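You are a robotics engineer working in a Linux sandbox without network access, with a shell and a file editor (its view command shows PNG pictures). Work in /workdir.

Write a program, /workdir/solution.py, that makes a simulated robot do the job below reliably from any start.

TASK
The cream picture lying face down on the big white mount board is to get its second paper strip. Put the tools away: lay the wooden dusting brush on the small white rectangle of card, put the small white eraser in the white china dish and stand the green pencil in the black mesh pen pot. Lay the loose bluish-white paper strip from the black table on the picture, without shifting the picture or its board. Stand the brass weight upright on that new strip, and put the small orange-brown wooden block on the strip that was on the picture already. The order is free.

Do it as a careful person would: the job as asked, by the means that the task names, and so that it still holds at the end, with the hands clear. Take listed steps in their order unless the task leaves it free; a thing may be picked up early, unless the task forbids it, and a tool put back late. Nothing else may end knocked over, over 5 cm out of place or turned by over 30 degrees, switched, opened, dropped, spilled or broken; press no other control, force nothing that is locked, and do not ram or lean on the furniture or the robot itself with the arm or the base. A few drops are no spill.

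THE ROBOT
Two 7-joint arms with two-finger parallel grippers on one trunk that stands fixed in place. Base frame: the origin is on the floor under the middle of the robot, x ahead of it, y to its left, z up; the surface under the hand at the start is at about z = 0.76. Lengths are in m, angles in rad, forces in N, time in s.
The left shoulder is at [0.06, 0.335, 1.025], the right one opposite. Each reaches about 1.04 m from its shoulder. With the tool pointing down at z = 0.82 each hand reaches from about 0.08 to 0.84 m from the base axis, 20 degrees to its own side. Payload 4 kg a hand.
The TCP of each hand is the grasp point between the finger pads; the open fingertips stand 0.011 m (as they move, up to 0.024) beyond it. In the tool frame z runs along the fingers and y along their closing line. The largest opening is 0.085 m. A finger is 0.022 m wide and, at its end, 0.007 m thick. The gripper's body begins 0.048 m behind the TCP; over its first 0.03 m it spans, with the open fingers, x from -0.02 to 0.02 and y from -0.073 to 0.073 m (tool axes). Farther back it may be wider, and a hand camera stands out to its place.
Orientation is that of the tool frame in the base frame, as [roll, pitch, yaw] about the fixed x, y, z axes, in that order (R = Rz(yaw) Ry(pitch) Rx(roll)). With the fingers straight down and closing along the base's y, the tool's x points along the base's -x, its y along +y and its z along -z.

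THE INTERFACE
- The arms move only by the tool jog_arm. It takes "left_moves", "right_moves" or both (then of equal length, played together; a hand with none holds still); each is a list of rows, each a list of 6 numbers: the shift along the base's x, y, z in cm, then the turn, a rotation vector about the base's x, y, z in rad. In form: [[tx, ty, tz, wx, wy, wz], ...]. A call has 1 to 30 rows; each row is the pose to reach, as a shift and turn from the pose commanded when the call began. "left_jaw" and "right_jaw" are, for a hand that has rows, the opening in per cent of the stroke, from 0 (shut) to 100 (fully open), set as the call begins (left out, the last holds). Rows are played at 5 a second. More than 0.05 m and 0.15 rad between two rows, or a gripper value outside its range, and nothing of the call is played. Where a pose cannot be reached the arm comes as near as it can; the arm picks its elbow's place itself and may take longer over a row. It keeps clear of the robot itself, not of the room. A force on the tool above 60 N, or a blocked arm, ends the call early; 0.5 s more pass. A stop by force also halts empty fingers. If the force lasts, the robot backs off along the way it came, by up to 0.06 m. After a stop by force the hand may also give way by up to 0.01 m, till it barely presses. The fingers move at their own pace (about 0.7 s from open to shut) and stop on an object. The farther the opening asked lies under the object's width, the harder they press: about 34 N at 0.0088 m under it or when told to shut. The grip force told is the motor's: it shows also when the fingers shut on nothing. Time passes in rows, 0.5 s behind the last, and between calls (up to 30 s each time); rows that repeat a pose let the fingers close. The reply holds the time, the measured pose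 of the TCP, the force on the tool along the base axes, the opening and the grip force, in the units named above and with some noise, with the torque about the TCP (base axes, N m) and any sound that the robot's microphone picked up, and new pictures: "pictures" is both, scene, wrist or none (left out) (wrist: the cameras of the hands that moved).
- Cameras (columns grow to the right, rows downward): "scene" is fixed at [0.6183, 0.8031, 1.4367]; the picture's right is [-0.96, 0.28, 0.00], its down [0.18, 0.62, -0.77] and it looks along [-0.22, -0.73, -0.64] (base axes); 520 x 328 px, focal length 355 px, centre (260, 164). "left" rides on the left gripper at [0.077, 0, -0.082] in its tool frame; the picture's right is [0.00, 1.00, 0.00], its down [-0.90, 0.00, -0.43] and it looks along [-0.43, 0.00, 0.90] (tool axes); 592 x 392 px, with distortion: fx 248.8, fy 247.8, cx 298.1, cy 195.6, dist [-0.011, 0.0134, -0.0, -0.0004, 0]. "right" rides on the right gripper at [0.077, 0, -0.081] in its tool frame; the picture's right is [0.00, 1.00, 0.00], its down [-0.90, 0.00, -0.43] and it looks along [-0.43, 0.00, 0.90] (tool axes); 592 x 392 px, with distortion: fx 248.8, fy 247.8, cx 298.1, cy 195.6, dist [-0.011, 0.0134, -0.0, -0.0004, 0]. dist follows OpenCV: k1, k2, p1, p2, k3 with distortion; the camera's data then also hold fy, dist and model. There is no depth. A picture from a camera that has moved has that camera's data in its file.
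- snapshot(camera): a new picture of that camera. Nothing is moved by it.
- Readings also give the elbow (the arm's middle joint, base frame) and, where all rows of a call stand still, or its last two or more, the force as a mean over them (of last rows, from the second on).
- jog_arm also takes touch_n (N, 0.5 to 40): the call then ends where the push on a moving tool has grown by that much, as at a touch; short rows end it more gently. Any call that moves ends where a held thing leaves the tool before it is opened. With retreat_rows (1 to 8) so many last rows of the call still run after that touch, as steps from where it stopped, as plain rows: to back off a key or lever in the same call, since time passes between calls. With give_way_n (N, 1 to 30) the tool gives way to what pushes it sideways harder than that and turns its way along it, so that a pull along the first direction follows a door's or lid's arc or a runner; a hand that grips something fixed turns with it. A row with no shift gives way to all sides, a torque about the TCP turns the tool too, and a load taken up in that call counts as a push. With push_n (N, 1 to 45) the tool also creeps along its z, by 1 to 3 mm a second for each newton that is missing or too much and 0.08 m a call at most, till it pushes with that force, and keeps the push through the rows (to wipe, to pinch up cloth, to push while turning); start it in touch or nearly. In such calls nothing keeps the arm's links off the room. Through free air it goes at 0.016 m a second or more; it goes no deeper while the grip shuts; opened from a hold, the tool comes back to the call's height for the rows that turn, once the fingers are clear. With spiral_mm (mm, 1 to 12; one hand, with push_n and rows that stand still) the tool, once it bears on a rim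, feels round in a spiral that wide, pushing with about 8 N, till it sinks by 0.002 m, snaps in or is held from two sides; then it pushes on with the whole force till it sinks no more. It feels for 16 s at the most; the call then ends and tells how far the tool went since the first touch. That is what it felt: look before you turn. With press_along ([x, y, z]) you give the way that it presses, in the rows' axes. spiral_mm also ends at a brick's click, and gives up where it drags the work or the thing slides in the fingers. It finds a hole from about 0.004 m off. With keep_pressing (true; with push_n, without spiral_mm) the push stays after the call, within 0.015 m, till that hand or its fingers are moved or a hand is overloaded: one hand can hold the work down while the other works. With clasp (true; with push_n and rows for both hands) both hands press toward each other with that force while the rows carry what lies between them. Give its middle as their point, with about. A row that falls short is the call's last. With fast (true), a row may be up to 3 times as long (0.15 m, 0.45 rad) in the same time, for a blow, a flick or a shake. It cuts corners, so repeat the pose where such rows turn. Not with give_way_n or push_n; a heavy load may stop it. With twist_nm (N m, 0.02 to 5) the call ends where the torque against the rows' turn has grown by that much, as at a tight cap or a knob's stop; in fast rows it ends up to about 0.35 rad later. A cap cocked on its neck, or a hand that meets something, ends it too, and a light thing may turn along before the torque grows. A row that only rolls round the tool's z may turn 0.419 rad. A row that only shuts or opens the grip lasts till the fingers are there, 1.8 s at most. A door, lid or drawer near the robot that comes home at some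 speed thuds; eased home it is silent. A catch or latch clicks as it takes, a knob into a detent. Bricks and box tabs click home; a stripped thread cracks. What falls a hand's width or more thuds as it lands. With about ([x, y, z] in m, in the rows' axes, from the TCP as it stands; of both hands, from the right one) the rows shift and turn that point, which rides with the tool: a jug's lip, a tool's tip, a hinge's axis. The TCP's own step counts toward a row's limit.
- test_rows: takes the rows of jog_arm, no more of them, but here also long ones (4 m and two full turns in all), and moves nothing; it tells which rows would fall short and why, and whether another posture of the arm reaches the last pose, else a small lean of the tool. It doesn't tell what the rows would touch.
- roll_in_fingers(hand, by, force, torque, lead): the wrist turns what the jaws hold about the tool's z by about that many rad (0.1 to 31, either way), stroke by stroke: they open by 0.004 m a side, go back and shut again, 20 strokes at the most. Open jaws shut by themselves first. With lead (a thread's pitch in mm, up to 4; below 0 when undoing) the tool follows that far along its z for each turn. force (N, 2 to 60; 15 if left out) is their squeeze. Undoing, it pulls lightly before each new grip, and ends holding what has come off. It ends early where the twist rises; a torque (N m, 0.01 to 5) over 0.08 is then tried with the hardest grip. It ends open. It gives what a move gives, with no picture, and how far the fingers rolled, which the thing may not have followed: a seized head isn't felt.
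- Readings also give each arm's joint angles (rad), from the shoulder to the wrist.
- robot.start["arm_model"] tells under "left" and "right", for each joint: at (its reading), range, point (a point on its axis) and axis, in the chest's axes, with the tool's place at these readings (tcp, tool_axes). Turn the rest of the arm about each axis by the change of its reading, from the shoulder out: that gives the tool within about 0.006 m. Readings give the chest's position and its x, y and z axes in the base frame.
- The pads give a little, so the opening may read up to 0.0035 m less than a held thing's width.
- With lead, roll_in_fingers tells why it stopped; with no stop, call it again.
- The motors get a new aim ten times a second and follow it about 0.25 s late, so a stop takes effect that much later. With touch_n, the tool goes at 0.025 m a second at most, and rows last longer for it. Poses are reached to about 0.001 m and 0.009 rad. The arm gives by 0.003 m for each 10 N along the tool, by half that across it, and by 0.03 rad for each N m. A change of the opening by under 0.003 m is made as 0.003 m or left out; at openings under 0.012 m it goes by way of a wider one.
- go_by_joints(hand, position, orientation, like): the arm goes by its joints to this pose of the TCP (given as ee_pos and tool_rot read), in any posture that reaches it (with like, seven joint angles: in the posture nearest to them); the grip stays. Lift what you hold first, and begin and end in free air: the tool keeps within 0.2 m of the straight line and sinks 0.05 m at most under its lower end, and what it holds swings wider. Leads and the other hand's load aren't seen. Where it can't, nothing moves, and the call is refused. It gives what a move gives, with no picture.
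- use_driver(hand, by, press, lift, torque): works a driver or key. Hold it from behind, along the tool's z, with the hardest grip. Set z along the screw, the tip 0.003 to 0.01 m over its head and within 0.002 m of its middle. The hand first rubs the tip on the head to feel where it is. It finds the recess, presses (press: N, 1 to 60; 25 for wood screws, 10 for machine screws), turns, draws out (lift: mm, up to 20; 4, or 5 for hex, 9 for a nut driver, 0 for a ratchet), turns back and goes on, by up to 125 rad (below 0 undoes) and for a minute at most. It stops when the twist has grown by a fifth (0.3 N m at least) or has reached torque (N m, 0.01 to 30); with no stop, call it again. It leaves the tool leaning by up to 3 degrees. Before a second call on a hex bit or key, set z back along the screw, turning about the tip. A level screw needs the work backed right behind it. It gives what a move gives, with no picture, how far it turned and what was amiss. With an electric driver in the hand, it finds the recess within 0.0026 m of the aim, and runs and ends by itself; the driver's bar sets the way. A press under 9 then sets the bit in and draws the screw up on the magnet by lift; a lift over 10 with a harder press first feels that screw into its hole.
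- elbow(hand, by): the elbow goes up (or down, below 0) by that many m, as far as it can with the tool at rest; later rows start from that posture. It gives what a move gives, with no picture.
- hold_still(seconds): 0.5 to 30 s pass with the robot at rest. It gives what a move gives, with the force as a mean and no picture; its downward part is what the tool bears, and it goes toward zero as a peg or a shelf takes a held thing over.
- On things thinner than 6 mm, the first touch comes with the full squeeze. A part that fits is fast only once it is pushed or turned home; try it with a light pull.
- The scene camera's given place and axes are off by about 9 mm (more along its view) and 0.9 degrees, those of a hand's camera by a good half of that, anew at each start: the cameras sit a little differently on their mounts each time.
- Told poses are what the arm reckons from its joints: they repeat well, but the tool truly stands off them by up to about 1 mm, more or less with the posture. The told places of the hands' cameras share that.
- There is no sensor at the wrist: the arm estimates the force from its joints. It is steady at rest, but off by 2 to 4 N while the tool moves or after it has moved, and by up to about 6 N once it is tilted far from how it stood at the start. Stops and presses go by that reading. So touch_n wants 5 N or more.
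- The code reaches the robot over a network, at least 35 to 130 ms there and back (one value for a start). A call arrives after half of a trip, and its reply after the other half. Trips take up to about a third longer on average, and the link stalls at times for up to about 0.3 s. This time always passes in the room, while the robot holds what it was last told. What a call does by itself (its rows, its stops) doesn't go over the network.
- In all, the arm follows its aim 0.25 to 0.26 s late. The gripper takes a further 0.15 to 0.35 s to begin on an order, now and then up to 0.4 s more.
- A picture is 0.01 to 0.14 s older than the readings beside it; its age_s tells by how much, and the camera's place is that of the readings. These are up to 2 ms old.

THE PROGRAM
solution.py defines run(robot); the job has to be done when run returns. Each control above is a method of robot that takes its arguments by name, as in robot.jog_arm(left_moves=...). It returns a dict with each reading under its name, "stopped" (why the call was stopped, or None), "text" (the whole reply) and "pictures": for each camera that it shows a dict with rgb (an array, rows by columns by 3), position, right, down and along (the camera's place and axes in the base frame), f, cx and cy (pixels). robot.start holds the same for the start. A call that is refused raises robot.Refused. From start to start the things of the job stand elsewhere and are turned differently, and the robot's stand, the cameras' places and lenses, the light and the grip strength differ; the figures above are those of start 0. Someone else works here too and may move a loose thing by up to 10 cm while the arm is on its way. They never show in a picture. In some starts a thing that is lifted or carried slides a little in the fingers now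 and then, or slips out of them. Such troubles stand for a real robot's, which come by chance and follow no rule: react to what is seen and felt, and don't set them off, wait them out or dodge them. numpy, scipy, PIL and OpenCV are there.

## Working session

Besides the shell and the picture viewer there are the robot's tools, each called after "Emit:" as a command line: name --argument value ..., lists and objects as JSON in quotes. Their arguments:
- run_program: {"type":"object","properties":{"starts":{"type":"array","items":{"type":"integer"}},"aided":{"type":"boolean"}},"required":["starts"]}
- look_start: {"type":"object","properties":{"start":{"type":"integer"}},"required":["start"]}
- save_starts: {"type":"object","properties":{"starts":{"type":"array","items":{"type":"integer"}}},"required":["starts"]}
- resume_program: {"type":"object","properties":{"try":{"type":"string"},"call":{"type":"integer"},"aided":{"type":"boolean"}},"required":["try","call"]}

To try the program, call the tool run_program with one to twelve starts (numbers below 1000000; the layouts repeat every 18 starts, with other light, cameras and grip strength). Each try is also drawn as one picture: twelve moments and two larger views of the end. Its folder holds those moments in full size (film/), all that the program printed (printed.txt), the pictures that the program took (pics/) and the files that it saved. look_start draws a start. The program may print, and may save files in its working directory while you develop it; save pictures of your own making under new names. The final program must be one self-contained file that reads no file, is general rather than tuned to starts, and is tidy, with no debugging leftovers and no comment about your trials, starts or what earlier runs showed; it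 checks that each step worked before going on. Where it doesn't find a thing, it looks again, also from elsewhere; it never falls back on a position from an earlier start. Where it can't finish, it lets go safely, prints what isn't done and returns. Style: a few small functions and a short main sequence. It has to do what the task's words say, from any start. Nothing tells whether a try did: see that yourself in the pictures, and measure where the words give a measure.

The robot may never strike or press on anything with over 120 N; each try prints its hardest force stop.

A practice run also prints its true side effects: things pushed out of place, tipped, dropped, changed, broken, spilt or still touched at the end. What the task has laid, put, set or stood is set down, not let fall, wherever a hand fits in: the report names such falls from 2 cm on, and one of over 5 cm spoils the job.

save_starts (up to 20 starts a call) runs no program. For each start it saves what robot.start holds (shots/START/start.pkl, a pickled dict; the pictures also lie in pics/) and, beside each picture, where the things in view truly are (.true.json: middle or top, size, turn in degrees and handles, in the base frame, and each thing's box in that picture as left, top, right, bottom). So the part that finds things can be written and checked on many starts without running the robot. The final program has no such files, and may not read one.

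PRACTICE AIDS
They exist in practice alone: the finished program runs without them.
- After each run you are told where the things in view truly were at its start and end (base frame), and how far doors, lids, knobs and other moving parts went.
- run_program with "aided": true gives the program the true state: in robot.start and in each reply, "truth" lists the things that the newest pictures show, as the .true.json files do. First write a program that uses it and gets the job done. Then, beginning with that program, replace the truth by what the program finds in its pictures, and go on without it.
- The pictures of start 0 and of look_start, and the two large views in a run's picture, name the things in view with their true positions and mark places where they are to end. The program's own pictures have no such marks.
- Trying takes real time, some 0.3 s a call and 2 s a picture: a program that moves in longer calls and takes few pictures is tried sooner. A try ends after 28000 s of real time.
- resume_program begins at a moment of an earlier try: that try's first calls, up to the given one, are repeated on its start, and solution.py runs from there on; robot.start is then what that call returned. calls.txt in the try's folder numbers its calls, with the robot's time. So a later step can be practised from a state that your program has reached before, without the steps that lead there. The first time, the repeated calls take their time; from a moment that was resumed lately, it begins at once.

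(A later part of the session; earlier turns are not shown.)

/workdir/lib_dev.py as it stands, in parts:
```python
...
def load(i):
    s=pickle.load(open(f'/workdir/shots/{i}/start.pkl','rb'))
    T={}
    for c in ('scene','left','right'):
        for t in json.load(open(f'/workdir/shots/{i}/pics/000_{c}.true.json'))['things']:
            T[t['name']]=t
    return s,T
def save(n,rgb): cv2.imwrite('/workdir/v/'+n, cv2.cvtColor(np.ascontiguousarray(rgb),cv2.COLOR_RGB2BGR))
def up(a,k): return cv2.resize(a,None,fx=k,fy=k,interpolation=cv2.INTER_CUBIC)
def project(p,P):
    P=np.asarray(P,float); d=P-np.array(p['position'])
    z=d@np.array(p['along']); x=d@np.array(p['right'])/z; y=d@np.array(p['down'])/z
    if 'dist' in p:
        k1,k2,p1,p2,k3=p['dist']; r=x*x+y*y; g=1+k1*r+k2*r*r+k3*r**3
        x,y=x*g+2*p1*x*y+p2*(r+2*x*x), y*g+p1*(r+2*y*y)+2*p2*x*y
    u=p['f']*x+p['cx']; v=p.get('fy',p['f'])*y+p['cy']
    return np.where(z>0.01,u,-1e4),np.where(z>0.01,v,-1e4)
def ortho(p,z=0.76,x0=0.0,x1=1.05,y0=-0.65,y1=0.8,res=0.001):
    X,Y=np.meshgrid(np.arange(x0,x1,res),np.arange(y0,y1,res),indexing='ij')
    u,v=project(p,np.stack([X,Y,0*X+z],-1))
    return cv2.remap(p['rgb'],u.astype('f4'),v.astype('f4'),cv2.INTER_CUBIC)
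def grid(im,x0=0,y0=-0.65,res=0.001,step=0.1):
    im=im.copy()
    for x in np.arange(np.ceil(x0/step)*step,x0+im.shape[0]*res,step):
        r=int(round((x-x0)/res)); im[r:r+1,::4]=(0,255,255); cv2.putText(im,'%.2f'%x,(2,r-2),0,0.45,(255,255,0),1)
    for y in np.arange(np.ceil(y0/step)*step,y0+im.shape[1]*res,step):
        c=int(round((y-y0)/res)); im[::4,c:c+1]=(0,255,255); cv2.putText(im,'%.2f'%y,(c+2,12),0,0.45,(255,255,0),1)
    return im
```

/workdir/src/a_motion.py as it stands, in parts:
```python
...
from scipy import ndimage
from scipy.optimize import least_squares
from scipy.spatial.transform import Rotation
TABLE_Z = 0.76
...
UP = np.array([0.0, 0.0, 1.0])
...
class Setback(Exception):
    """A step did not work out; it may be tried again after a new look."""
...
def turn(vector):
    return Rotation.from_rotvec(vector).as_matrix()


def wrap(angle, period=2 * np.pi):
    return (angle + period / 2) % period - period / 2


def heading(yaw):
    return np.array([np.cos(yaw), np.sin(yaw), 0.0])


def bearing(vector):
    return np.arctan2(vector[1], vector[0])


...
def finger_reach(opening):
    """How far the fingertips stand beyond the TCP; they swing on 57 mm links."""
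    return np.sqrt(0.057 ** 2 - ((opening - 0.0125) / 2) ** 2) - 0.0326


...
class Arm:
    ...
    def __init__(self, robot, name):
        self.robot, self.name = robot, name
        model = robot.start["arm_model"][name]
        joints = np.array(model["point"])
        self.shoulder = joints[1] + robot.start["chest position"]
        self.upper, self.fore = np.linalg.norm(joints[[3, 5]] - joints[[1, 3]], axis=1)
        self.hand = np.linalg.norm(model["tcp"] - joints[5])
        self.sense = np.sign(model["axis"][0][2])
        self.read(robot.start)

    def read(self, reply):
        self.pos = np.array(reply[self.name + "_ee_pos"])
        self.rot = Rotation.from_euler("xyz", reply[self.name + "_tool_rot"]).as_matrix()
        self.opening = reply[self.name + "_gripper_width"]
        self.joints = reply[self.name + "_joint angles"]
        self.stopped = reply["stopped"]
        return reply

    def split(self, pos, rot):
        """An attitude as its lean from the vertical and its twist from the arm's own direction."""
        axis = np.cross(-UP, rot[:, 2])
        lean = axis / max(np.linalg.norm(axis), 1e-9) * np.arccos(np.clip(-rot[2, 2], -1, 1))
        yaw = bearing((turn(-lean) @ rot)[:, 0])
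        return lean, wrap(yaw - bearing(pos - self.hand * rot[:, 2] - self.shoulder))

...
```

View /workdir/v/m.png

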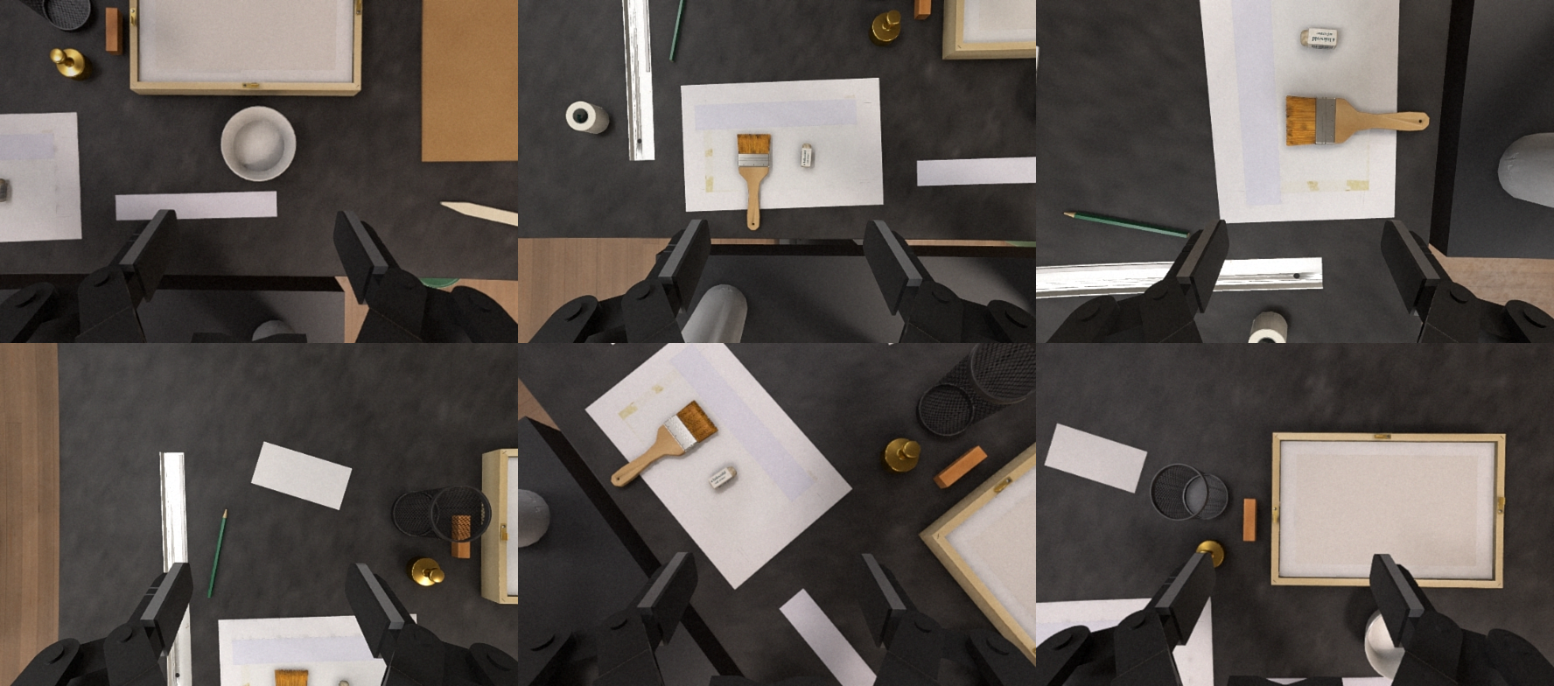

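View /workdir/v/m2.png

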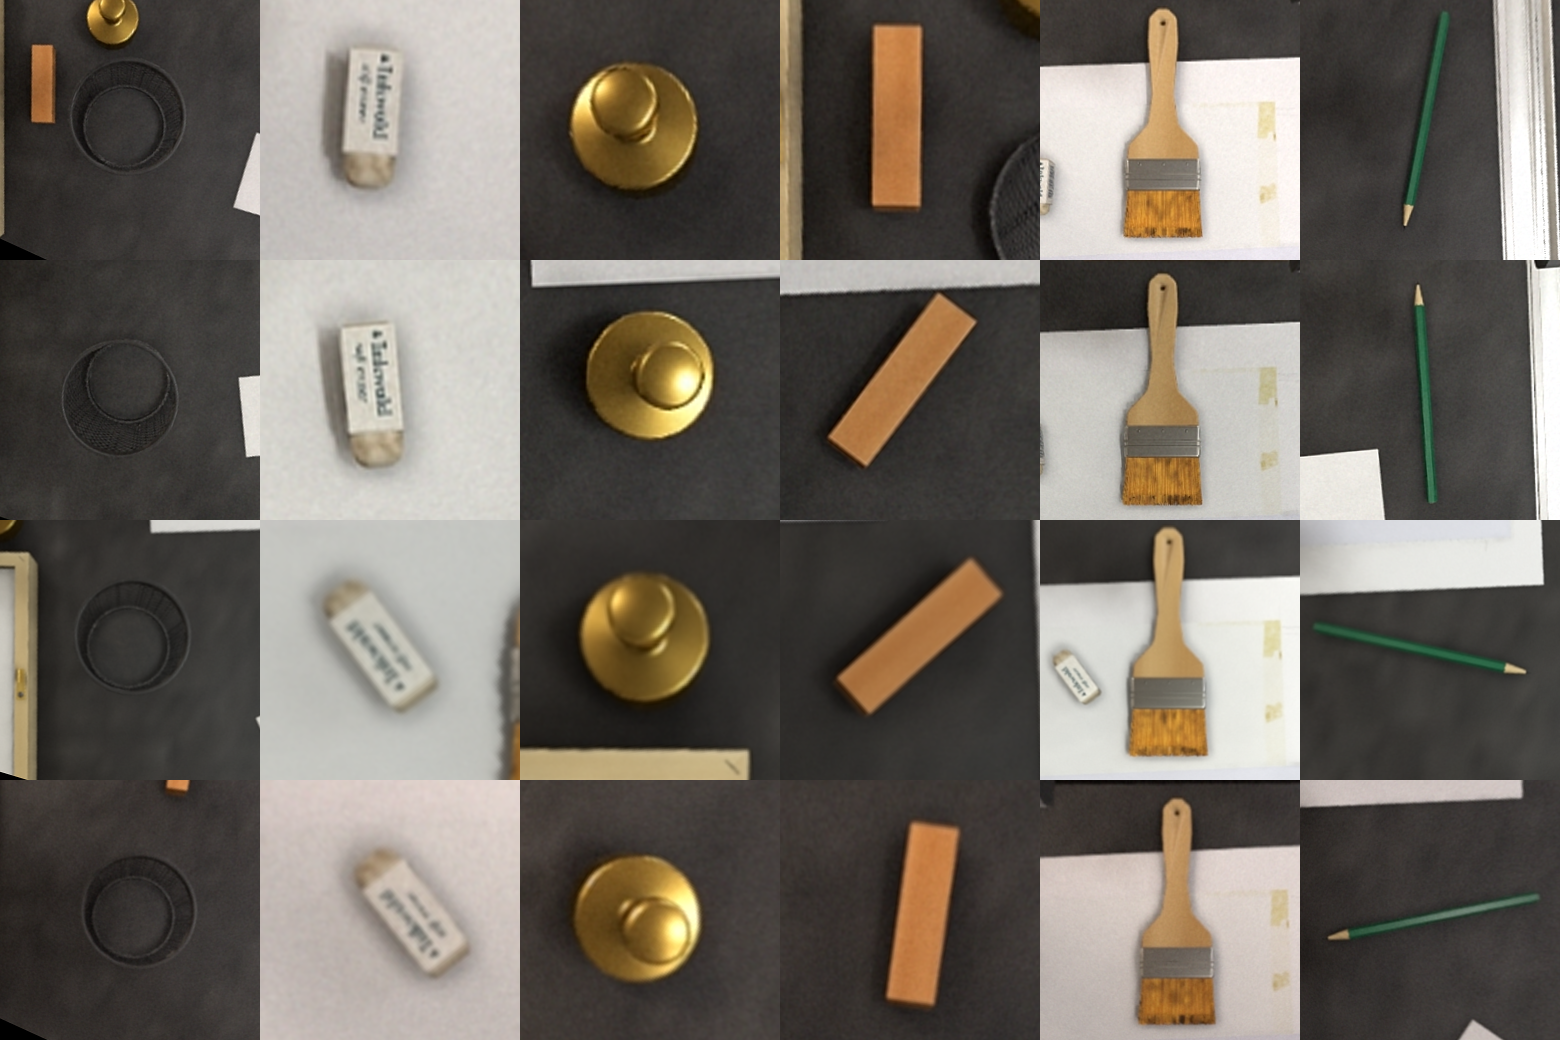

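```bash
cd /workdir && cat > stats.py <<'E'
from lib_dev import *
import collections
S=collections.defaultdict(list)
def wb(rgb):
    f=cv2.GaussianBlur(rgb.astype('f4'),(0,0),1.5)[:250]
    mx=f.max(-1); sat=(mx-f.min(-1))/(mx+1); m=(sat<0.25)&(mx<250)&(mx>25)
    g=np.median(f[m]/f[m].mean(-1,keepdims=True),axis=0)
    return rgb.astype('f4')/g.astype('f4'), g, np.percentile(f.mean(-1),25)
def add(p,T):
    im,g,tab=wb(p['rgb']); S['gain'].append(np.r_[g,tab])
    im=cv2.GaussianBlur(im,(0,0),0.7)
    hsv=cv2.cvtColor(im/255,cv2.COLOR_RGB2HSV)
    def at(n,name,off,z):
        t=T[n]; a=np.radians(t.get('yaw',0)); P=np.array(t['centre'])+[off[0]*np.cos(a)-off[1]*np.sin(a),off[0]*np.sin(a)+off[1]*np.cos(a),0]; P[2]=z
        u,v=project(p,P); u=int(round(float(u))); v=int(round(float(v)))
        if 8<u<584 and 8<v<245:
            w=hsv[v-6:v+7,u-6:u+7].reshape(-1,3)
            if name=='pencil':
                c=im[v-6:v+7,u-6:u+7].reshape(-1,3); x=w[np.argmax(c[:,1]-c[:,0])]
            elif name in('block','weight','handle'): x=np.median(w[np.argsort(-w[:,1]*w[:,2])[:40]],0)
            else: x=np.median(hsv[v-2:v+3,u-2:u+3].reshape(-1,3),0)
            c=im[v-2:v+3,u-2:u+3].reshape(-1,3).mean(0)
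            S[name].append(np.r_[x[0],x[1],x[2]*255,(c[2]-c[1])/c.mean()*100])
    at('pine offcut','block',(0,0),.774); at('brass paper weight','weight',(0,0),.778); at('green pencil','pencil',(0,0),.765)
    at('flat dusting brush','handle',(0.005,0),.769); at('flat dusting brush','bristle',(0.072,0),.767); at('flat dusting brush','ferrule',(0.042,0),.769)
    at('mount board offcut','card',(0,0),.761); at('paper strip','strip',(0,0),.761); at("picture's paper strip",'old',(0,0),.762); at('watercolour picture','picture',(-0.05,-0.11),.762)
    at('white mount board','board',(0.16,0),.761); at('white china dish','dish',(0,0),.77)
for i in range(18):
    s,T=load(i)
    for c in ('left','right'): add(s['pictures'][c],T)
for s in (0,8,17,6):
    for v in pickle.load(open(f'runs/008_start{s}/views.pkl','rb'))[2:]: add(v['pic'],v['truth'])
np.set_printoptions(precision=2,suppress=True,linewidth=200)
for k,v in S.items():
    v=np.array(v); print(k,len(v),*[np.percentile(v[:,j],[0,5,50,95,100]) for j in range(4)])
E
python3 stats.py
python3 -c "
from lib_dev import *
V=pickle.load(open('runs/008_start8/views.pkl','rb'))
v=[v for v in V if v['tag']=='flat dusting brush'][0]; c=v['truth']['flat dusting brush']['centre']
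a=grid(ortho(v['pic'],0.768,c[0]-.1,c[0]+.1,c[1]-.05,c[1]+.05,0.0003),-0.1,-0.05,0.0003,0.01)
V=pickle.load(open('runs/008_start6/views.pkl','rb'))
ims=[]
for v in V:
    u,w=project(v['pic'],v['truth']['brass paper weight']['centre'])
    if 40<u<550 and 40<w<260: ims.append(up(v['pic']['rgb'][int(w)-37:int(w)+37,int(u)-37:int(u)+37],3))
ims=(ims*6)[:9]
save('m.png',np.hstack([a[:666],np.vstack([np.hstack(ims[i*3:i*3+3]) for i in range(3)])]))
"
```

```text
gain 104 [0.91 1.01 1.04 1.09 1.11] [0.98 0.98 1.   1.01 1.02] [0.9  0.91 0.96 0.99 1.08] [ 39.49  44.06  54.19  71.61 177.46]
weight 59 [37.68 38.79 42.72 47.24 49.23] [0.5  0.54 0.65 0.76 0.83] [ 84.68  92.77 127.7  213.21 233.35] [-96.75 -85.12 -67.1  -52.36 -10.33]
pencil 29 [148.38 148.98 151.23 161.44 166.18] [0.17 0.24 0.4  0.57 0.59] [ 74.12  78.18 104.18 126.3  137.93] [-39.89 -33.34 -15.53  -0.83   1.07]
handle 57 [34.32 34.65 35.25 36.19 38.42] [0.28 0.32 0.44 0.5  0.51] [132.01 151.72 182.91 216.32 233.59] [-38.49 -37.34 -31.74 -19.83 -13.2 ]
bristle 61 [ 31.51  32.25  34.19  36.04 204.04] [0.08 0.65 0.72 0.75 0.76] [ 89.2  128.53 163.55 198.55 233.04] [-70.86 -66.84 -63.17 -51.14   1.04]
ferrule 62 [ 20.5   35.11  73.58 208.93 218.99] [0.02 0.02 0.06 0.15 0.66] [ 89.23  99.31 163.54 265.18 273.92] [-54.84 -11.21  -3.71   3.17  10.17]
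strip 48 [215.7  217.93 224.45 241.8  252.35] [0.03 0.04 0.08 0.12 0.13] [154.68 188.21 220.28 255.21 264.91] [2.73 3.65 6.15 8.5  8.8 ]
old 59 [107.71 213.78 224.05 234.01 238.94] [0.01 0.05 0.08 0.12 0.16] [181.81 188.78 225.82 256.12 279.55] [-4.4   3.97  5.96  8.34  9.99]
picture 64 [ 41.3   53.95 198.67 212.92 218.43] [0.01 0.01 0.03 0.08 0.16] [142.33 164.56 207.69 257.05 279.78] [-2.86 -1.59  0.76  3.55  9.89]
board 68 [  9.81  46.53 212.73 262.27 321.45] [0.   0.01 0.03 0.07 0.16] [174.97 183.83 214.61 251.28 279.55] [-6.53 -0.38  1.69  4.24  9.96]
block 46 [26.71 27.99 29.24 30.13 30.23] [0.47 0.51 0.62 0.66 0.66] [111.7  141.13 173.89 205.18 226.94] [-48.05 -46.21 -41.12 -27.8  -11.64]
dish 34 [ 41.52  51.25 161.11 195.11 200.15] [0.01 0.01 0.02 0.05 0.11] [112.59 165.48 206.67 238.19 263.36] [-3.15 -2.57 -0.61  1.32  3.96]
card 22 [188.01 199.14 209.27 214.77 216.26] [0.01 0.02 0.04 0.06 0.16] [190.33 193.56 222.56 251.52 279.74] [ 0.12  0.56  1.87  3.33 10.  ]
```

View /workdir/v/m.png

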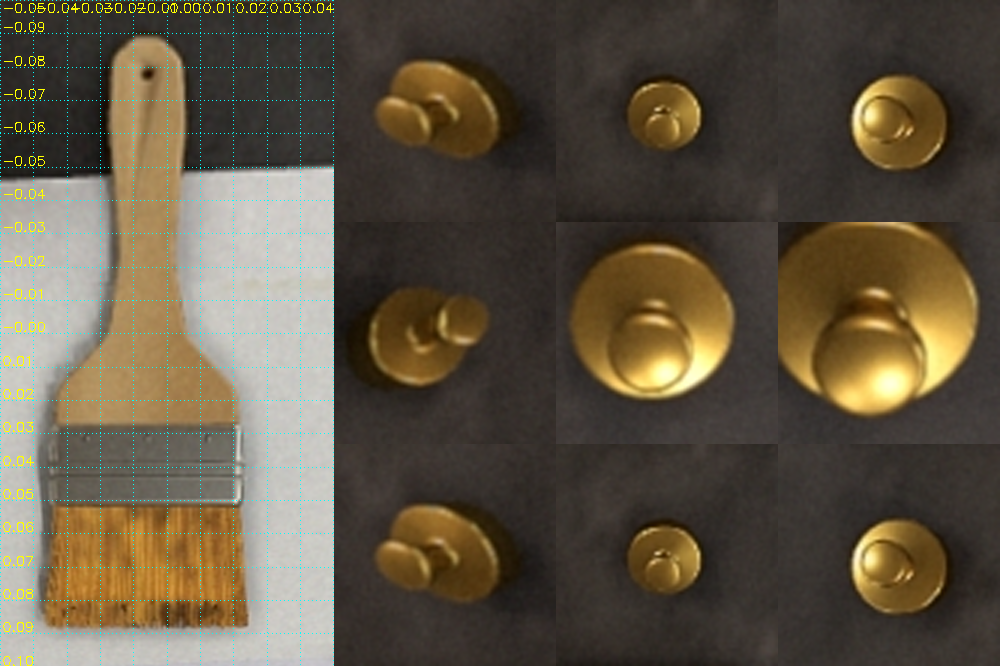

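```bash
cd /workdir && cat > src/b_vision.py <<'E'


# ---------------------------------------------------------------- seeing

def ramp(x, low, high):
    return np.clip((x - low) / (high - low), 0, 1)


def blur(image, sigma):
    return cv2.GaussianBlur(image, (0, 0), max(sigma, 0.3))


def hand_boxes(opening):
    """The hand as boxes (low corner, high corner) in tool axes; the first six are the fingers."""
    tip, half = finger_reach(opening), opening / 2
    boxes = []
    for width, thick, back, front in ((0.011, 0.008, 0.02, 0), (0.012, 0.014, 0.038, 0.02), (0.02, 0.032, 0.06, 0.038)):
        boxes += [[(-width, half, tip - back), (width, half + thick, tip - front)],
                  [(-width, -half - thick, tip - back), (width, -half, tip - front)]]
    return np.array(boxes + [[(-0.02, -0.075, -0.095), (0.02, 0.075, -0.044)],
                             [(-0.047, -0.047, -0.35), (0.047, 0.047, -0.07)],
                             [(0.04, -0.028, -0.13), (0.11, 0.028, -0.062)],
                             [(-0.085, -0.048, -0.2), (-0.04, 0.048, -0.11)]])


def corners(box):
    return np.array(list(product(*np.transpose(box))))


class View:
    """One picture from a hand camera, with the maps of colour and texture that things are found by."""

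    def __init__(self, picture, arm):
        self.picture, self.arm = picture, arm
        self.told_axes = np.array([picture["right"], picture["down"], picture["along"]])
        rgb = picture["rgb"].astype(np.float32)
        self.clear = np.ones(rgb.shape[:2], np.uint8)
        for box in hand_boxes(arm.opening)[:7]:
            outline = self.project(arm.pos + corners(box) @ arm.rot.T, np.zeros(6))
            cv2.fillConvexPoly(self.clear, cv2.convexHull(outline.clip(-3e3, 3e3).astype(np.int32)), 0)
        self.clear = cv2.erode(self.clear, np.ones((21, 21), np.uint8)).astype(np.float32)
        soft = blur(rgb, 1.5)
        neutral = (np.ptp(soft, axis=2) < 0.25 * soft.max(2)) & (soft.max(2) < 250) & (self.clear > 0)
        cast = np.median(soft[neutral] / (soft[neutral].mean(1, keepdims=True) + 0.1), axis=0)
        self.rgb = blur(rgb / cast, 0.6)
        self.hue, self.sat, self.value = cv2.split(cv2.cvtColor(self.rgb, cv2.COLOR_RGB2HSV))
        self.grey = self.rgb[..., 1]
        self.eye = self.pose(arm.mount)[0]
        self.pixel = (self.eye[2] - TABLE_Z) / picture["f"]
        self.maps = {}

    def pose(self, mount):
        """The camera's place and axes, corrected by the mount's shift and turn (in camera axes)."""
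        return self.picture["position"] + mount[:3] @ self.told_axes, turn(mount[3:]) @ self.told_axes

    def project(self, points, mount=None):
        eye, axes = self.pose(self.arm.mount if mount is None else mount)
        local = (points - eye) @ axes.T
        flat = local[..., :2] / np.maximum(local[..., 2:], 0.005)
        radius = np.minimum((flat ** 2).sum(-1, keepdims=True), 3)
        lens = self.picture
        k1, k2 = lens.get("dist", (0, 0))[:2]
        focal = [lens["f"], lens.get("fy", lens["f"])]
        return flat * (1 + k1 * radius + k2 * radius ** 2) * focal + [lens["cx"], lens["cy"]]

    def sample(self, image, points, mount=None):
        """Values of an image at points of the room; 0 outside the picture."""
        pixels = self.project(points, mount)
        return ndimage.map_coordinates(image, [pixels[..., 1], pixels[..., 0]], order=1)

    def surroundings(self, size):
        window = min(int(size / self.pixel) | 1, 151)
        return cv2.medianBlur(self.grey.clip(0, 255).astype(np.uint8), max(window, 3)).astype(np.float32)

    def tint(self, low, high, soft, vivid):
        hue = ramp(self.hue, low - soft, low) * ramp(self.hue, high + soft, high)
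        return hue * ramp(self.sat, vivid - 0.16, vivid) * ramp(self.value, 55, 85)

    def map(self, name):
        if name not in self.maps:
            self.maps[name] = MAPS[name](self).astype(np.float32)
        return self.maps[name]


def speck_map(view):
    """Small pale things that differ from the plain ground they lie on, white or black."""
    ground = view.surroundings(0.06)
    difference = blur(np.abs(view.grey - ground) / (np.maximum(view.grey, ground) + 20), 0.0015 / view.pixel)
    pale = ramp(blur(view.grey, 0.002 / view.pixel), 70, 100) * ramp(view.sat, 0.42, 0.3)
    return ramp(difference, 0.035, 0.1) * pale


def wire_map(view):
    """Fine lines within dark ground."""
    ground = view.surroundings(0.012)
    lines = blur(np.abs(blur(view.grey, 0.0006 / view.pixel) - ground) / (ground + 10), 0.001 / view.pixel)
    dark = cv2.erode(ramp(view.value, 150, 110), np.ones((5, 5), np.uint8)) * ramp(view.sat, 0.45, 0.3)
    return ramp(lines, 0.02, 0.08) * dark


def bluish_map(view):
    """Paper that is bluer than the other paper in the picture."""
    red, green, blue = cv2.split(blur(view.rgb, 1.0))
    paper = view.map("white") > 0.9
    blueness = (blue - green) / (green + 10)
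    plain = np.percentile(blueness[paper], 35) if paper.any() else 0
    return ramp(blueness - plain, 0.005, 0.04) * view.map("white")


MAPS = {
    "bright": lambda v: ramp(v.grey, 90, 145),
    "white": lambda v: v.map("bright") * ramp(v.sat, 0.3, 0.2),
    "shade": lambda v: np.log(v.grey + 30),
    "wood": lambda v: v.tint(28, 42, 6, 0.36),
    "orange": lambda v: v.tint(20, 31, 3.5, 0.48),
    "brass": lambda v: v.tint(38, 56, 5, 0.48),
    "green": lambda v: ramp((v.grey - v.rgb[..., 0]) / (v.grey + 20), 0.04, 0.17) * ramp(v.hue, 195, 175),
    "speck": speck_map,
    "wire": wire_map,
    "bluish": bluish_map,
}


def edge(polygon, low, high, count=10):
    """Points round an anticlockwise outline, as rows of x, y, outward normal, foot and top height."""
    rows = []
    for a, b in zip(np.array(polygon), np.roll(polygon, -1, axis=0)):
        normal = np.array([b[1] - a[1], a[0] - b[0]]) / np.linalg.norm(b - a)
        rows += [[*(a + (b - a) * (i + 0.5) / count), *normal, low, high] for i in range(count)]
    return np.array(rows)


def oblong(length, width, low, high, count=10):
    return edge(np.array([(-1, -1), (1, -1), (1, 1), (-1, 1)]) * [length / 2, width / 2], low, high, count)


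def ring(radius, height, sense=1):
    angles = sense * np.linspace(0, 2 * np.pi, 60, endpoint=False)
    return edge(radius * np.c_[np.cos(angles), np.sin(angles)], height, height, 1)


def mirrored(side):
    return [(x, -y) for x, y in side] + side[::-1]


@dataclass(eq=False)
class Kind:
    """What a thing looks like: its size, its outline and the map on which that outline stands out."""
    name: str
    size: tuple
    map: str
    outline: np.ndarray
    grain: float
    period: float = np.pi
    least: float = 0.55


@dataclass
class Sighting:
    pos: np.ndarray
    yaw: float
    score: float = 1.0

    def at(self, along, across=0.0, up=0.0):
        return self.pos + heading(self.yaw) * along + heading(self.yaw + np.pi / 2) * across + UP * up


BRUSH_WOOD = [(-0.088, 0.005), (-0.077, 0.011), (-0.055, 0.0107), (-0.027, 0.0085), (0.001, 0.0115),
              (0.018, 0.026), (0.0275, 0.027)]
BRUSH_HAIR = [(0.052, 0.0275), (0.0875, 0.0295)]
BOARD = Kind("board", (0.365, 0.234, 0.002), "bright", oblong(0.365, 0.234, 0.001, 0.001, 25), 0.006, least=0.62)
CARD = Kind("card", (0.17, 0.08, 0.001), "bright", oblong(0.17, 0.08, 0.001, 0.001), 0.004, least=0.66)
STRIP = Kind("strip", (0.297, 0.046, 0.001), "white", oblong(0.297, 0.046, 0.001, 0.001), 0.004, least=0.68)
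LAID_STRIP = Kind("laid strip", STRIP.size, "bluish", oblong(0.297, 0.046, 0.002, 0.002), 0.005, least=0.3)
DISH = Kind("dish", (0.124, 0.124, 0.041), "bright", ring(0.061, 0.039), 0.004, 0)
POT = Kind("pot", (0.08, 0.08, 0.098), "wire", np.r_[ring(0.0425, 0.097), ring(0.0345, 0.003, -1)], 0.0035, 0, 0.25)
WEIGHT = Kind("weight", (0.05, 0.05, 0.044), "brass", ring(0.0245, 0.014), 0.003, 0)
BLOCK = Kind("block", (0.075, 0.02, 0.014), "orange", oblong(0.075, 0.02, 0.002, 0.014), 0.003)
PENCIL = Kind("pencil", (0.17, 0.008, 0.008), "green", oblong(0.153, 0.0075, 0.004, 0.004), 0.0025, least=0.4)
ERASER = Kind("eraser", (0.043, 0.017, 0.013), "speck", oblong(0.047, 0.022, 0.008, 0.008), 0.003, least=0.4)
SLEEVE = Kind("eraser's sleeve", ERASER.size, "shade", oblong(0.034, 0.017, 0.013, 0.013)[np.r_[:10, 20:30]], 0.0011)
BRUSH = Kind("brush", (0.175, 0.058, 0.01), "wood",
             np.r_[edge(mirrored(BRUSH_WOOD), 0.003, 0.009, 4), edge(mirrored(BRUSH_HAIR), 0.003, 0.008, 4)],
             0.003, 2 * np.pi)


def outline_of(kind, pos, yaw, eye=None):
    """Points and outward normals of a thing's outline as it shows from the eye."""
    spin = turn(UP * yaw)[:, :2].T
    points, normals = kind.outline[:, :2] @ spin + [pos[0], pos[1], TABLE_Z], kind.outline[:, 2:4] @ spin
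    low, high = kind.outline[:, 4:].T
    near_side = 0.5 if eye is None else ramp(((eye - points) * normals).sum(1), -0.005, 0.005)
    points[:, 2] += high + (low - high) * near_side
    return points, normals


def search(view, kind, centre, radius, allowed=None):
    """The best rough match of an outline on a grid over the table."""
    cell = kind.grain
    half = int(np.hypot(*kind.outline[:, :2].T).max() / cell) + 3
    count = int(radius / cell)
    steps = np.arange(-count - half, count + half + 1) * cell
    grid = np.stack(np.meshgrid(centre[0] + steps, centre[1] + steps, [0.0], indexing="ij"), -1)[:, :, 0]
    image = blur(view.map(kind.map), 0.6 * cell / view.pixel) * view.clear
    heights = outline_of(kind, (0, 0), 0)[0][:, 2]
    layers = {z: view.sample(image, grid + UP * z) for z in np.unique(heights)}
    places = grid[half:-half, half:-half] + UP * TABLE_Z
    barred = 0 if allowed is None else 9.0 * ~allowed(places)
    best = Sighting(centre, 0.0, -1.0)
    for yaw in np.linspace(0, kind.period, int(kind.period * half / 1.7) + 1, endpoint=False):
        points, normals = outline_of(kind, (0, 0), yaw)
        score = -barred
        for z, layer in layers.items():
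            kernel = np.zeros((2 * half + 1,) * 2, np.float32)
            for sign in (1, -1):
                cells = np.rint(points / cell - sign * normals)[heights == z, :2].astype(int) + half
                np.add.at(kernel, tuple(cells.T), sign / len(points))
            score = score + cv2.matchTemplate(layer, kernel, cv2.TM_CCORR)
        top = np.unravel_index(score.argmax(), score.shape)
        if score[top] > best.score:
            best = Sighting(places[top], yaw, score[top])
    return best


def refine(view, kind, rough):
    """Shift and turn a match to where the contrast across its outline is greatest."""
    image = blur(view.map(kind.map), 0.6 * kind.grain / view.pixel)
    arm = np.hypot(*kind.outline[:, :2].T).max()

    def placed(x):
        return Sighting(rough.at(x[0] * kind.grain, x[1] * kind.grain), rough.yaw + x[2] * kind.grain / arm * (kind.period > 0))

    def loss(x):
        points, normals = outline_of(kind, placed(x).pos, placed(x).yaw, view.eye)
        inner, outer = view.sample(image, np.array([points - normals * kind.grain, points + normals * kind.grain]))
        return 2e-4 * (x @ x) - np.mean((inner - outer) * view.sample(view.clear, points + normals * kind.grain))

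    fit = minimize(loss, np.zeros(3), method="Nelder-Mead",
                   options={"initial_simplex": np.r_[np.zeros((1, 3)), np.eye(3)], "xatol": 0.03, "fatol": 1e-3})
    best = placed(fit.x)
    best.score = -fit.fun
    return best


def detect(view, kind, centre, radius, allowed=None):
    rough = search(view, kind, centre, radius, allowed)
    return refine(view, kind, rough) if rough.score > 0.5 * kind.least else rough


def calibrate(views):
    """Correct the hand cameras' mounts so that all views agree on the board; gives the board."""
    seen = [(detect(view, BOARD, view.eye, 0.35), view) for view in views]
    board = max((sighting for sighting, _ in seen), key=lambda s: s.score)
    if board.score < BOARD.least:
        raise Setback("the mount board is not in sight")
    arms = list(dict.fromkeys(view.arm for view in views))
    fields = []
    for view in views:
        paper = ndimage.binary_fill_holes(view.grey > 120)
        fields.append(ndimage.distance_transform_edt(~paper) - ndimage.distance_transform_edt(paper))
    fields = [blur(field - 0.5 * np.sign(field), 1.0) for field in fields]

    def misfit(x, used):
        points = outline_of(BOARD, board.pos + [x[0], x[1], 0], board.yaw + x[2])[0]
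        mounts = dict(zip(arms, x[4:].reshape(-1, 6)))
        gaps = [view.sample(field, points[use], mounts[view.arm]) - x[3] for view, field, use in zip(views, fields, used)]
        return np.concatenate(gaps + [x[4:] / np.tile([0.01] * 3 + [0.02] * 3, len(arms))])

    x = np.r_[np.zeros(4), np.concatenate([arm.mount for arm in arms])]
    for tolerance in (4.0, 0.5):
        points = outline_of(BOARD, board.pos + [x[0], x[1], 0], board.yaw + x[2])[0]
        inset = [cv2.erode(view.clear, np.ones((15, 15), np.uint8), borderValue=0) for view in views]
        used = [view.sample(clear, points) > 0.99 for view, clear in zip(views, inset)]
        x = least_squares(misfit, x, args=(used,), loss="cauchy", f_scale=tolerance, x_scale="jac").x
        for arm, mount in zip(arms, x[4:].reshape(-1, 6)):
            arm.mount = mount
    return Sighting(board.pos + [x[0], x[1], 0], board.yaw + x[2])
E
sed -i 's/^from scipy.optimize import least_squares/from scipy.optimize import least_squares, minimize/; s/^        self.read(robot.start)$/        self.mount = np.zeros(6)\n        self.read(robot.start)/' src/a_motion.py
cat > tv.py <<'E'
import sys,time,types,pickle,numpy as np,cv2
from lib_dev import save,up
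M=types.ModuleType('M'); sys.modules['M']=M
exec(open('src/a_motion.py').read()+open('src/b_vision.py').read(),M.__dict__)
from M import *
class A:
    def __init__(s): s.mount=np.zeros(6)
NAMES={BOARD:'white mount board',CARD:'mount board offcut',STRIP:'paper strip',LAID_STRIP:"picture's paper strip",DISH:'white china dish',POT:'pen pot',WEIGHT:'brass paper weight',BLOCK:'pine offcut',PENCIL:'green pencil',ERASER:'eraser',BRUSH:'flat dusting brush'}
def views(f):
    V=pickle.load(open(f,'rb')); arms={'left':A(),'right':A()}; out=[]
    for v in V:
        a=arms[v['hand']]; a.pos,a.rot,a.opening=v['pos'],v['rot'],v['opening']
        w=View(v['pic'],a); w.tag=v['tag']; w.truth=v['truth']; w.hand=v['hand']; out.append(w)
    return out,arms
def true(T,k):
    t=T[NAMES[k]]
    if 'own_corners' in t: c=np.array(t['own_corners']); return np.array(t['centre']),bearing(c[1]-c[0])
    return np.array(t['centre']),np.radians(t['yaw'])+(np.pi/2 if k is CARD else 0)
def err(s,T,k):
    p,y=true(T,k); d=(s.pos-p)*1000
    return '(%.1f,%.1f,%.1f)'%(d@heading(y),d@heading(y+np.pi/2),np.degrees(wrap(s.yaw-y,k.period)) if k.period else 0)
if __name__=='__main__':
  for f in sys.argv[1:]:
    V,arms=views(f); t=time.time()
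    S=[v for v in V if v.tag.startswith(('s')) ]
    b=calibrate(S); T=V[-1].truth
    print(f,'board',err(b,T,BOARD),'%.1fs'%(time.time()-t),{h:np.round(a.mount*1000,1).tolist() for h,a in arms.items()})
    for k in NAMES:
        t=time.time(); r=[]
        for v in S:
            s=detect(v,k,v.eye,0.35); d=np.linalg.norm((s.pos-true(T,k)[0])[:2])
            r.append('%.2f%s'%(s.score,'+' if d<0.015 else '!' if s.score>k.least else ' '))
        c=[v for v in V if v.tag==NAMES[k]]; e=''
        for v in c:
            s=detect(v,k,true(T,k)[0],0.12); e+=' close %.2f %s'%(s.score,err(s,T,k))
            if k is ERASER: s=refine(v,SLEEVE,s); e+=' sl %.2f %s'%(s.score,err(s,T,k))
        print('  %-10s'%k.name,*r,'%.1fs'%(time.time()-t),e)
E
python3 tv.py runs/008_start{0,8,17,6}/views.pkl
```

```text
runs/008_start0/views.pkl board (-0.1,-0.1,0.4) 0.7s {'left': [-3.3, -3.5, -3.6, -2.1, 8.5, 4.1], 'right': [2.1, 1.4, -3.2, 0.3, 4.4, 3.4]}
  board      0.88+ 0.45+ 0.18  0.79+ 0.38  0.11  0.73+ 0.42  0.3s 
  card       0.47  0.23  0.33  0.44  0.23  0.87+ 0.04  0.44  0.3s  close 0.88 (0.6,-0.2,0.0)
  strip      0.53  0.93+ 0.79+ 0.54  0.24  0.21  0.42  0.36  0.5s  close 0.84 (-0.1,-0.2,-0.2)
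  laid strip 0.61+ 0.92! 0.79! 0.74+ 0.35! 0.00  0.64+ 0.33! 0.4s 
  dish       0.26  0.85+ 0.85+ 0.13  0.27  0.22  0.19  0.10  0.1s  close 0.73 (-0.2,0.6,0.0)
  pot        0.11  0.18+ 0.12  0.10  0.08  0.33+ 0.18  0.57+ 0.2s  close 0.62 (-0.1,1.2,0.0)
  weight     0.46+ 0.45+ 0.55+ 0.65+ 0.15  0.58+ 0.65+ 0.14  0.2s  close 0.80 (1.6,-0.2,0.0) close 0.71 (2.4,0.1,0.0)
  block      0.19  0.69+ 0.46+ 0.16  0.19  0.74+ 0.82+ 0.80+ 0.3s  close 0.83 (-0.9,-0.5,0.5)
  pencil     0.10  0.02  0.03  0.22  0.43+ 0.64+ 0.01  0.01  0.9s  close 0.72 (-11.8,-0.1,0.3)
  eraser     0.70! 0.71! 0.68! 0.68! 0.47+ 0.24  0.69! 0.32  0.4s  close 0.34 (-76.1,-57.5,-81.9) sl 0.33 (-73.8,-54.9,-83.4) close 0.38 (-14.4,79.9,-89.3) sl 0.11 (-17.0,80.5,-84.9)
  brush      0.79+ 0.31  0.33  0.82+ 0.87+ 0.24  0.80+ 0.35  2.5s  close 0.83 (-1.0,-0.5,0.0)
runs/008_start8/views.pkl board (0.5,0.2,0.4) 0.6s {'left': [-5.3, -1.8, 1.6, 3.0, -1.1, 2.5], 'right': [-4.4, -6.2, 1.9, 11.5, -0.5, -4.3]}
  board      0.85+ 0.76+ 0.21  0.79+ 0.38  0.35+ 0.74+ 0.39  0.3s 
  card       0.48  0.44  0.30  0.44  0.22  0.89+ 0.05  0.19  0.3s  close 0.90 (-0.1,0.4,-0.3)
  strip      0.51  0.82+ 0.85+ 0.55  0.23  0.55  0.40  0.20  0.4s  close 0.50 (0.2,0.7,0.1)
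  laid strip 0.64+ 0.76! 0.87! 0.73+ 0.35! 0.24  0.61+ 0.20  0.3s 
  dish       0.25  0.71+ 0.86+ 0.27  0.17  0.27  0.20  0.46+ 0.1s  close 0.84 (1.0,-0.1,0.0)
  pot        0.07  0.11  0.09  0.09  0.08  0.36+ 0.15  0.49+ 0.2s  close 0.63 (0.3,-0.1,0.0)
  weight     0.27+ 0.36+ 0.17  0.71+ 0.15  0.73+ 0.75+ 0.55+ 0.2s  close 0.75 (0.3,1.0,0.0) close 0.78 (1.2,1.0,0.0)
  block      0.68+ 0.08  0.02  0.84+ 0.90+ 0.78+ 0.81+ 0.72+ 0.2s  close 0.83 (-0.2,-0.2,-0.1)
  pencil     0.19  -0.01  -0.00  0.07  0.22  0.65+ 0.01  0.04  0.8s  close 0.76 (-11.0,-0.8,0.0)
  eraser     0.60! 0.64! 0.61! 0.65! 0.58+ 0.27  0.67! 0.54! 0.3s  close 0.39 (-62.5,84.7,20.9) sl 0.05 (-64.2,77.5,39.5) close 0.29 (-76.4,-33.7,86.1) sl 0.34 (-72.7,-31.3,86.5)
  brush      0.85+ 0.55+ 0.27  0.82+ 0.88+ 0.31  0.78+ 0.22  2.5s  close 0.85 (0.1,-1.1,0.0)
runs/008_start17/views.pkl board (0.2,-0.2,0.4) 0.7s {'left': [2.0, -6.3, -4.8, 6.0, 9.2, 7.5], 'right': [0.9, 2.8, -10.8, -1.5, 1.3, -10.0]}
  board      0.70+ 0.29  0.09  0.74+ 0.35  0.10  0.73+ 0.18  0.4s 
  card       0.42  0.44  0.22  0.44  0.27  0.83+ 0.09  0.43  0.3s  close 0.87 (0.7,0.9,0.1)
  strip      0.42  0.80+ 0.76+ 0.56  0.18  0.36  0.41  0.57+ 0.5s  close 0.84 (1.0,0.2,0.1)
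  laid strip 0.34+ 0.83! 0.82! 0.68+ 0.39! 0.31! 0.70+ 0.58! 0.3s 
  dish       0.24  0.59+ 0.73+ 0.25  0.28  0.24  0.20  0.59+ 0.1s  close 0.76 (0.9,1.1,0.0)
  pot        0.09  0.06  0.12  0.22+ 0.07  0.45+ 0.40+ 0.43+ 0.3s  close 0.59 (-1.7,-0.2,0.0)
  weight     0.19  0.48+ 0.49+ 0.68+ 0.13  0.67+ 0.34+ 0.64+ 0.2s  close 0.81 (-2.3,-1.3,0.0) close 0.72 (-2.9,-0.8,0.0)
  block      0.57+ 0.67+ 0.24  0.74+ 0.18  0.27  0.58+ 0.08  0.2s  close 0.82 (1.0,1.5,-0.0)
  pencil     0.15  0.00  0.32  0.62+ 0.69+ 0.61+ 0.16  0.01  0.8s  close 0.70 (-11.7,-0.3,-0.2)
  eraser     0.56! 0.64! 0.53! 0.57! 0.43! 0.38  0.70! 0.58! 0.3s  close 0.47 (8.0,-71.9,-24.8) sl 0.14 (6.6,-65.6,-40.0) close 0.37 (3.9,-68.2,-26.2) sl 0.19 (5.0,-64.1,-40.0)
  brush      0.66+ 0.24  0.06  0.79+ 0.87+ 0.45+ 0.76+ 0.21  2.4s  close 0.82 (-1.1,-1.5,-0.1)
runs/008_start6/views.pkl board (-0.1,0.1,0.4) 0.6s {'left': [5.1, 2.5, -4.2, -1.2, -4.5, -0.3], 'right': [-1.9, -6.6, -9.6, 7.0, -7.4, -5.2]}
  board      0.79+ 0.83+ 0.16  0.80+ 0.37  0.19  0.76+ 0.41  0.3s 
  card       0.23  0.45  0.36  0.31  0.24  0.85+ 0.44  0.43  0.3s  close 0.85 (0.8,-0.1,-0.5)
  strip      0.57  0.87+ 0.70+ 0.50  0.23  0.32  0.42  0.36  0.5s  close 0.84 (0.6,0.5,0.1)
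  laid strip 0.60+ 0.83! 0.71! 0.72+ 0.36! 0.00  0.60+ 0.07  0.3s 
  dish       0.17  0.78+ 0.68+ 0.26  0.27  0.23  0.20  0.23  0.1s  close 0.78 (-0.6,-0.5,0.0)
  pot        0.09  0.08  0.11  0.08  0.08  0.40+ 0.16  0.59+ 0.2s  close 0.57 (0.7,0.8,0.0)
  weight     0.14  0.72+ 0.70+ 0.60+ 0.13  0.00  0.15  0.45+ 0.2s  close 0.67 (1.3,0.6,0.0) close 0.64 (2.3,1.2,0.0)
  block      0.68+ 0.16  0.16  0.81+ 0.27  0.29  0.83+ 0.14  0.3s  close 0.82 (0.8,0.8,-0.1)
  pencil     0.52+ 0.02  0.01  0.58+ 0.60+ 0.60+ 0.03  0.21  0.8s  close 0.71 (-11.8,-0.5,0.3)
  eraser     0.71! 0.69! 0.62! 0.66! 0.55! 0.60! 0.66! 0.53! 0.3s  close 0.45 (-36.0,-114.4,-37.8) sl 0.10 (-33.5,-112.3,-36.7) close 0.56 (-90.8,-81.5,56.0) sl 0.10 (-88.9,-83.3,52.9)
  brush      0.63+ 0.21  0.26  0.81+ 0.87+ 0.20  0.80+ 0.19  2.5s  close 0.83 (-0.8,-1.2,0.1)
```

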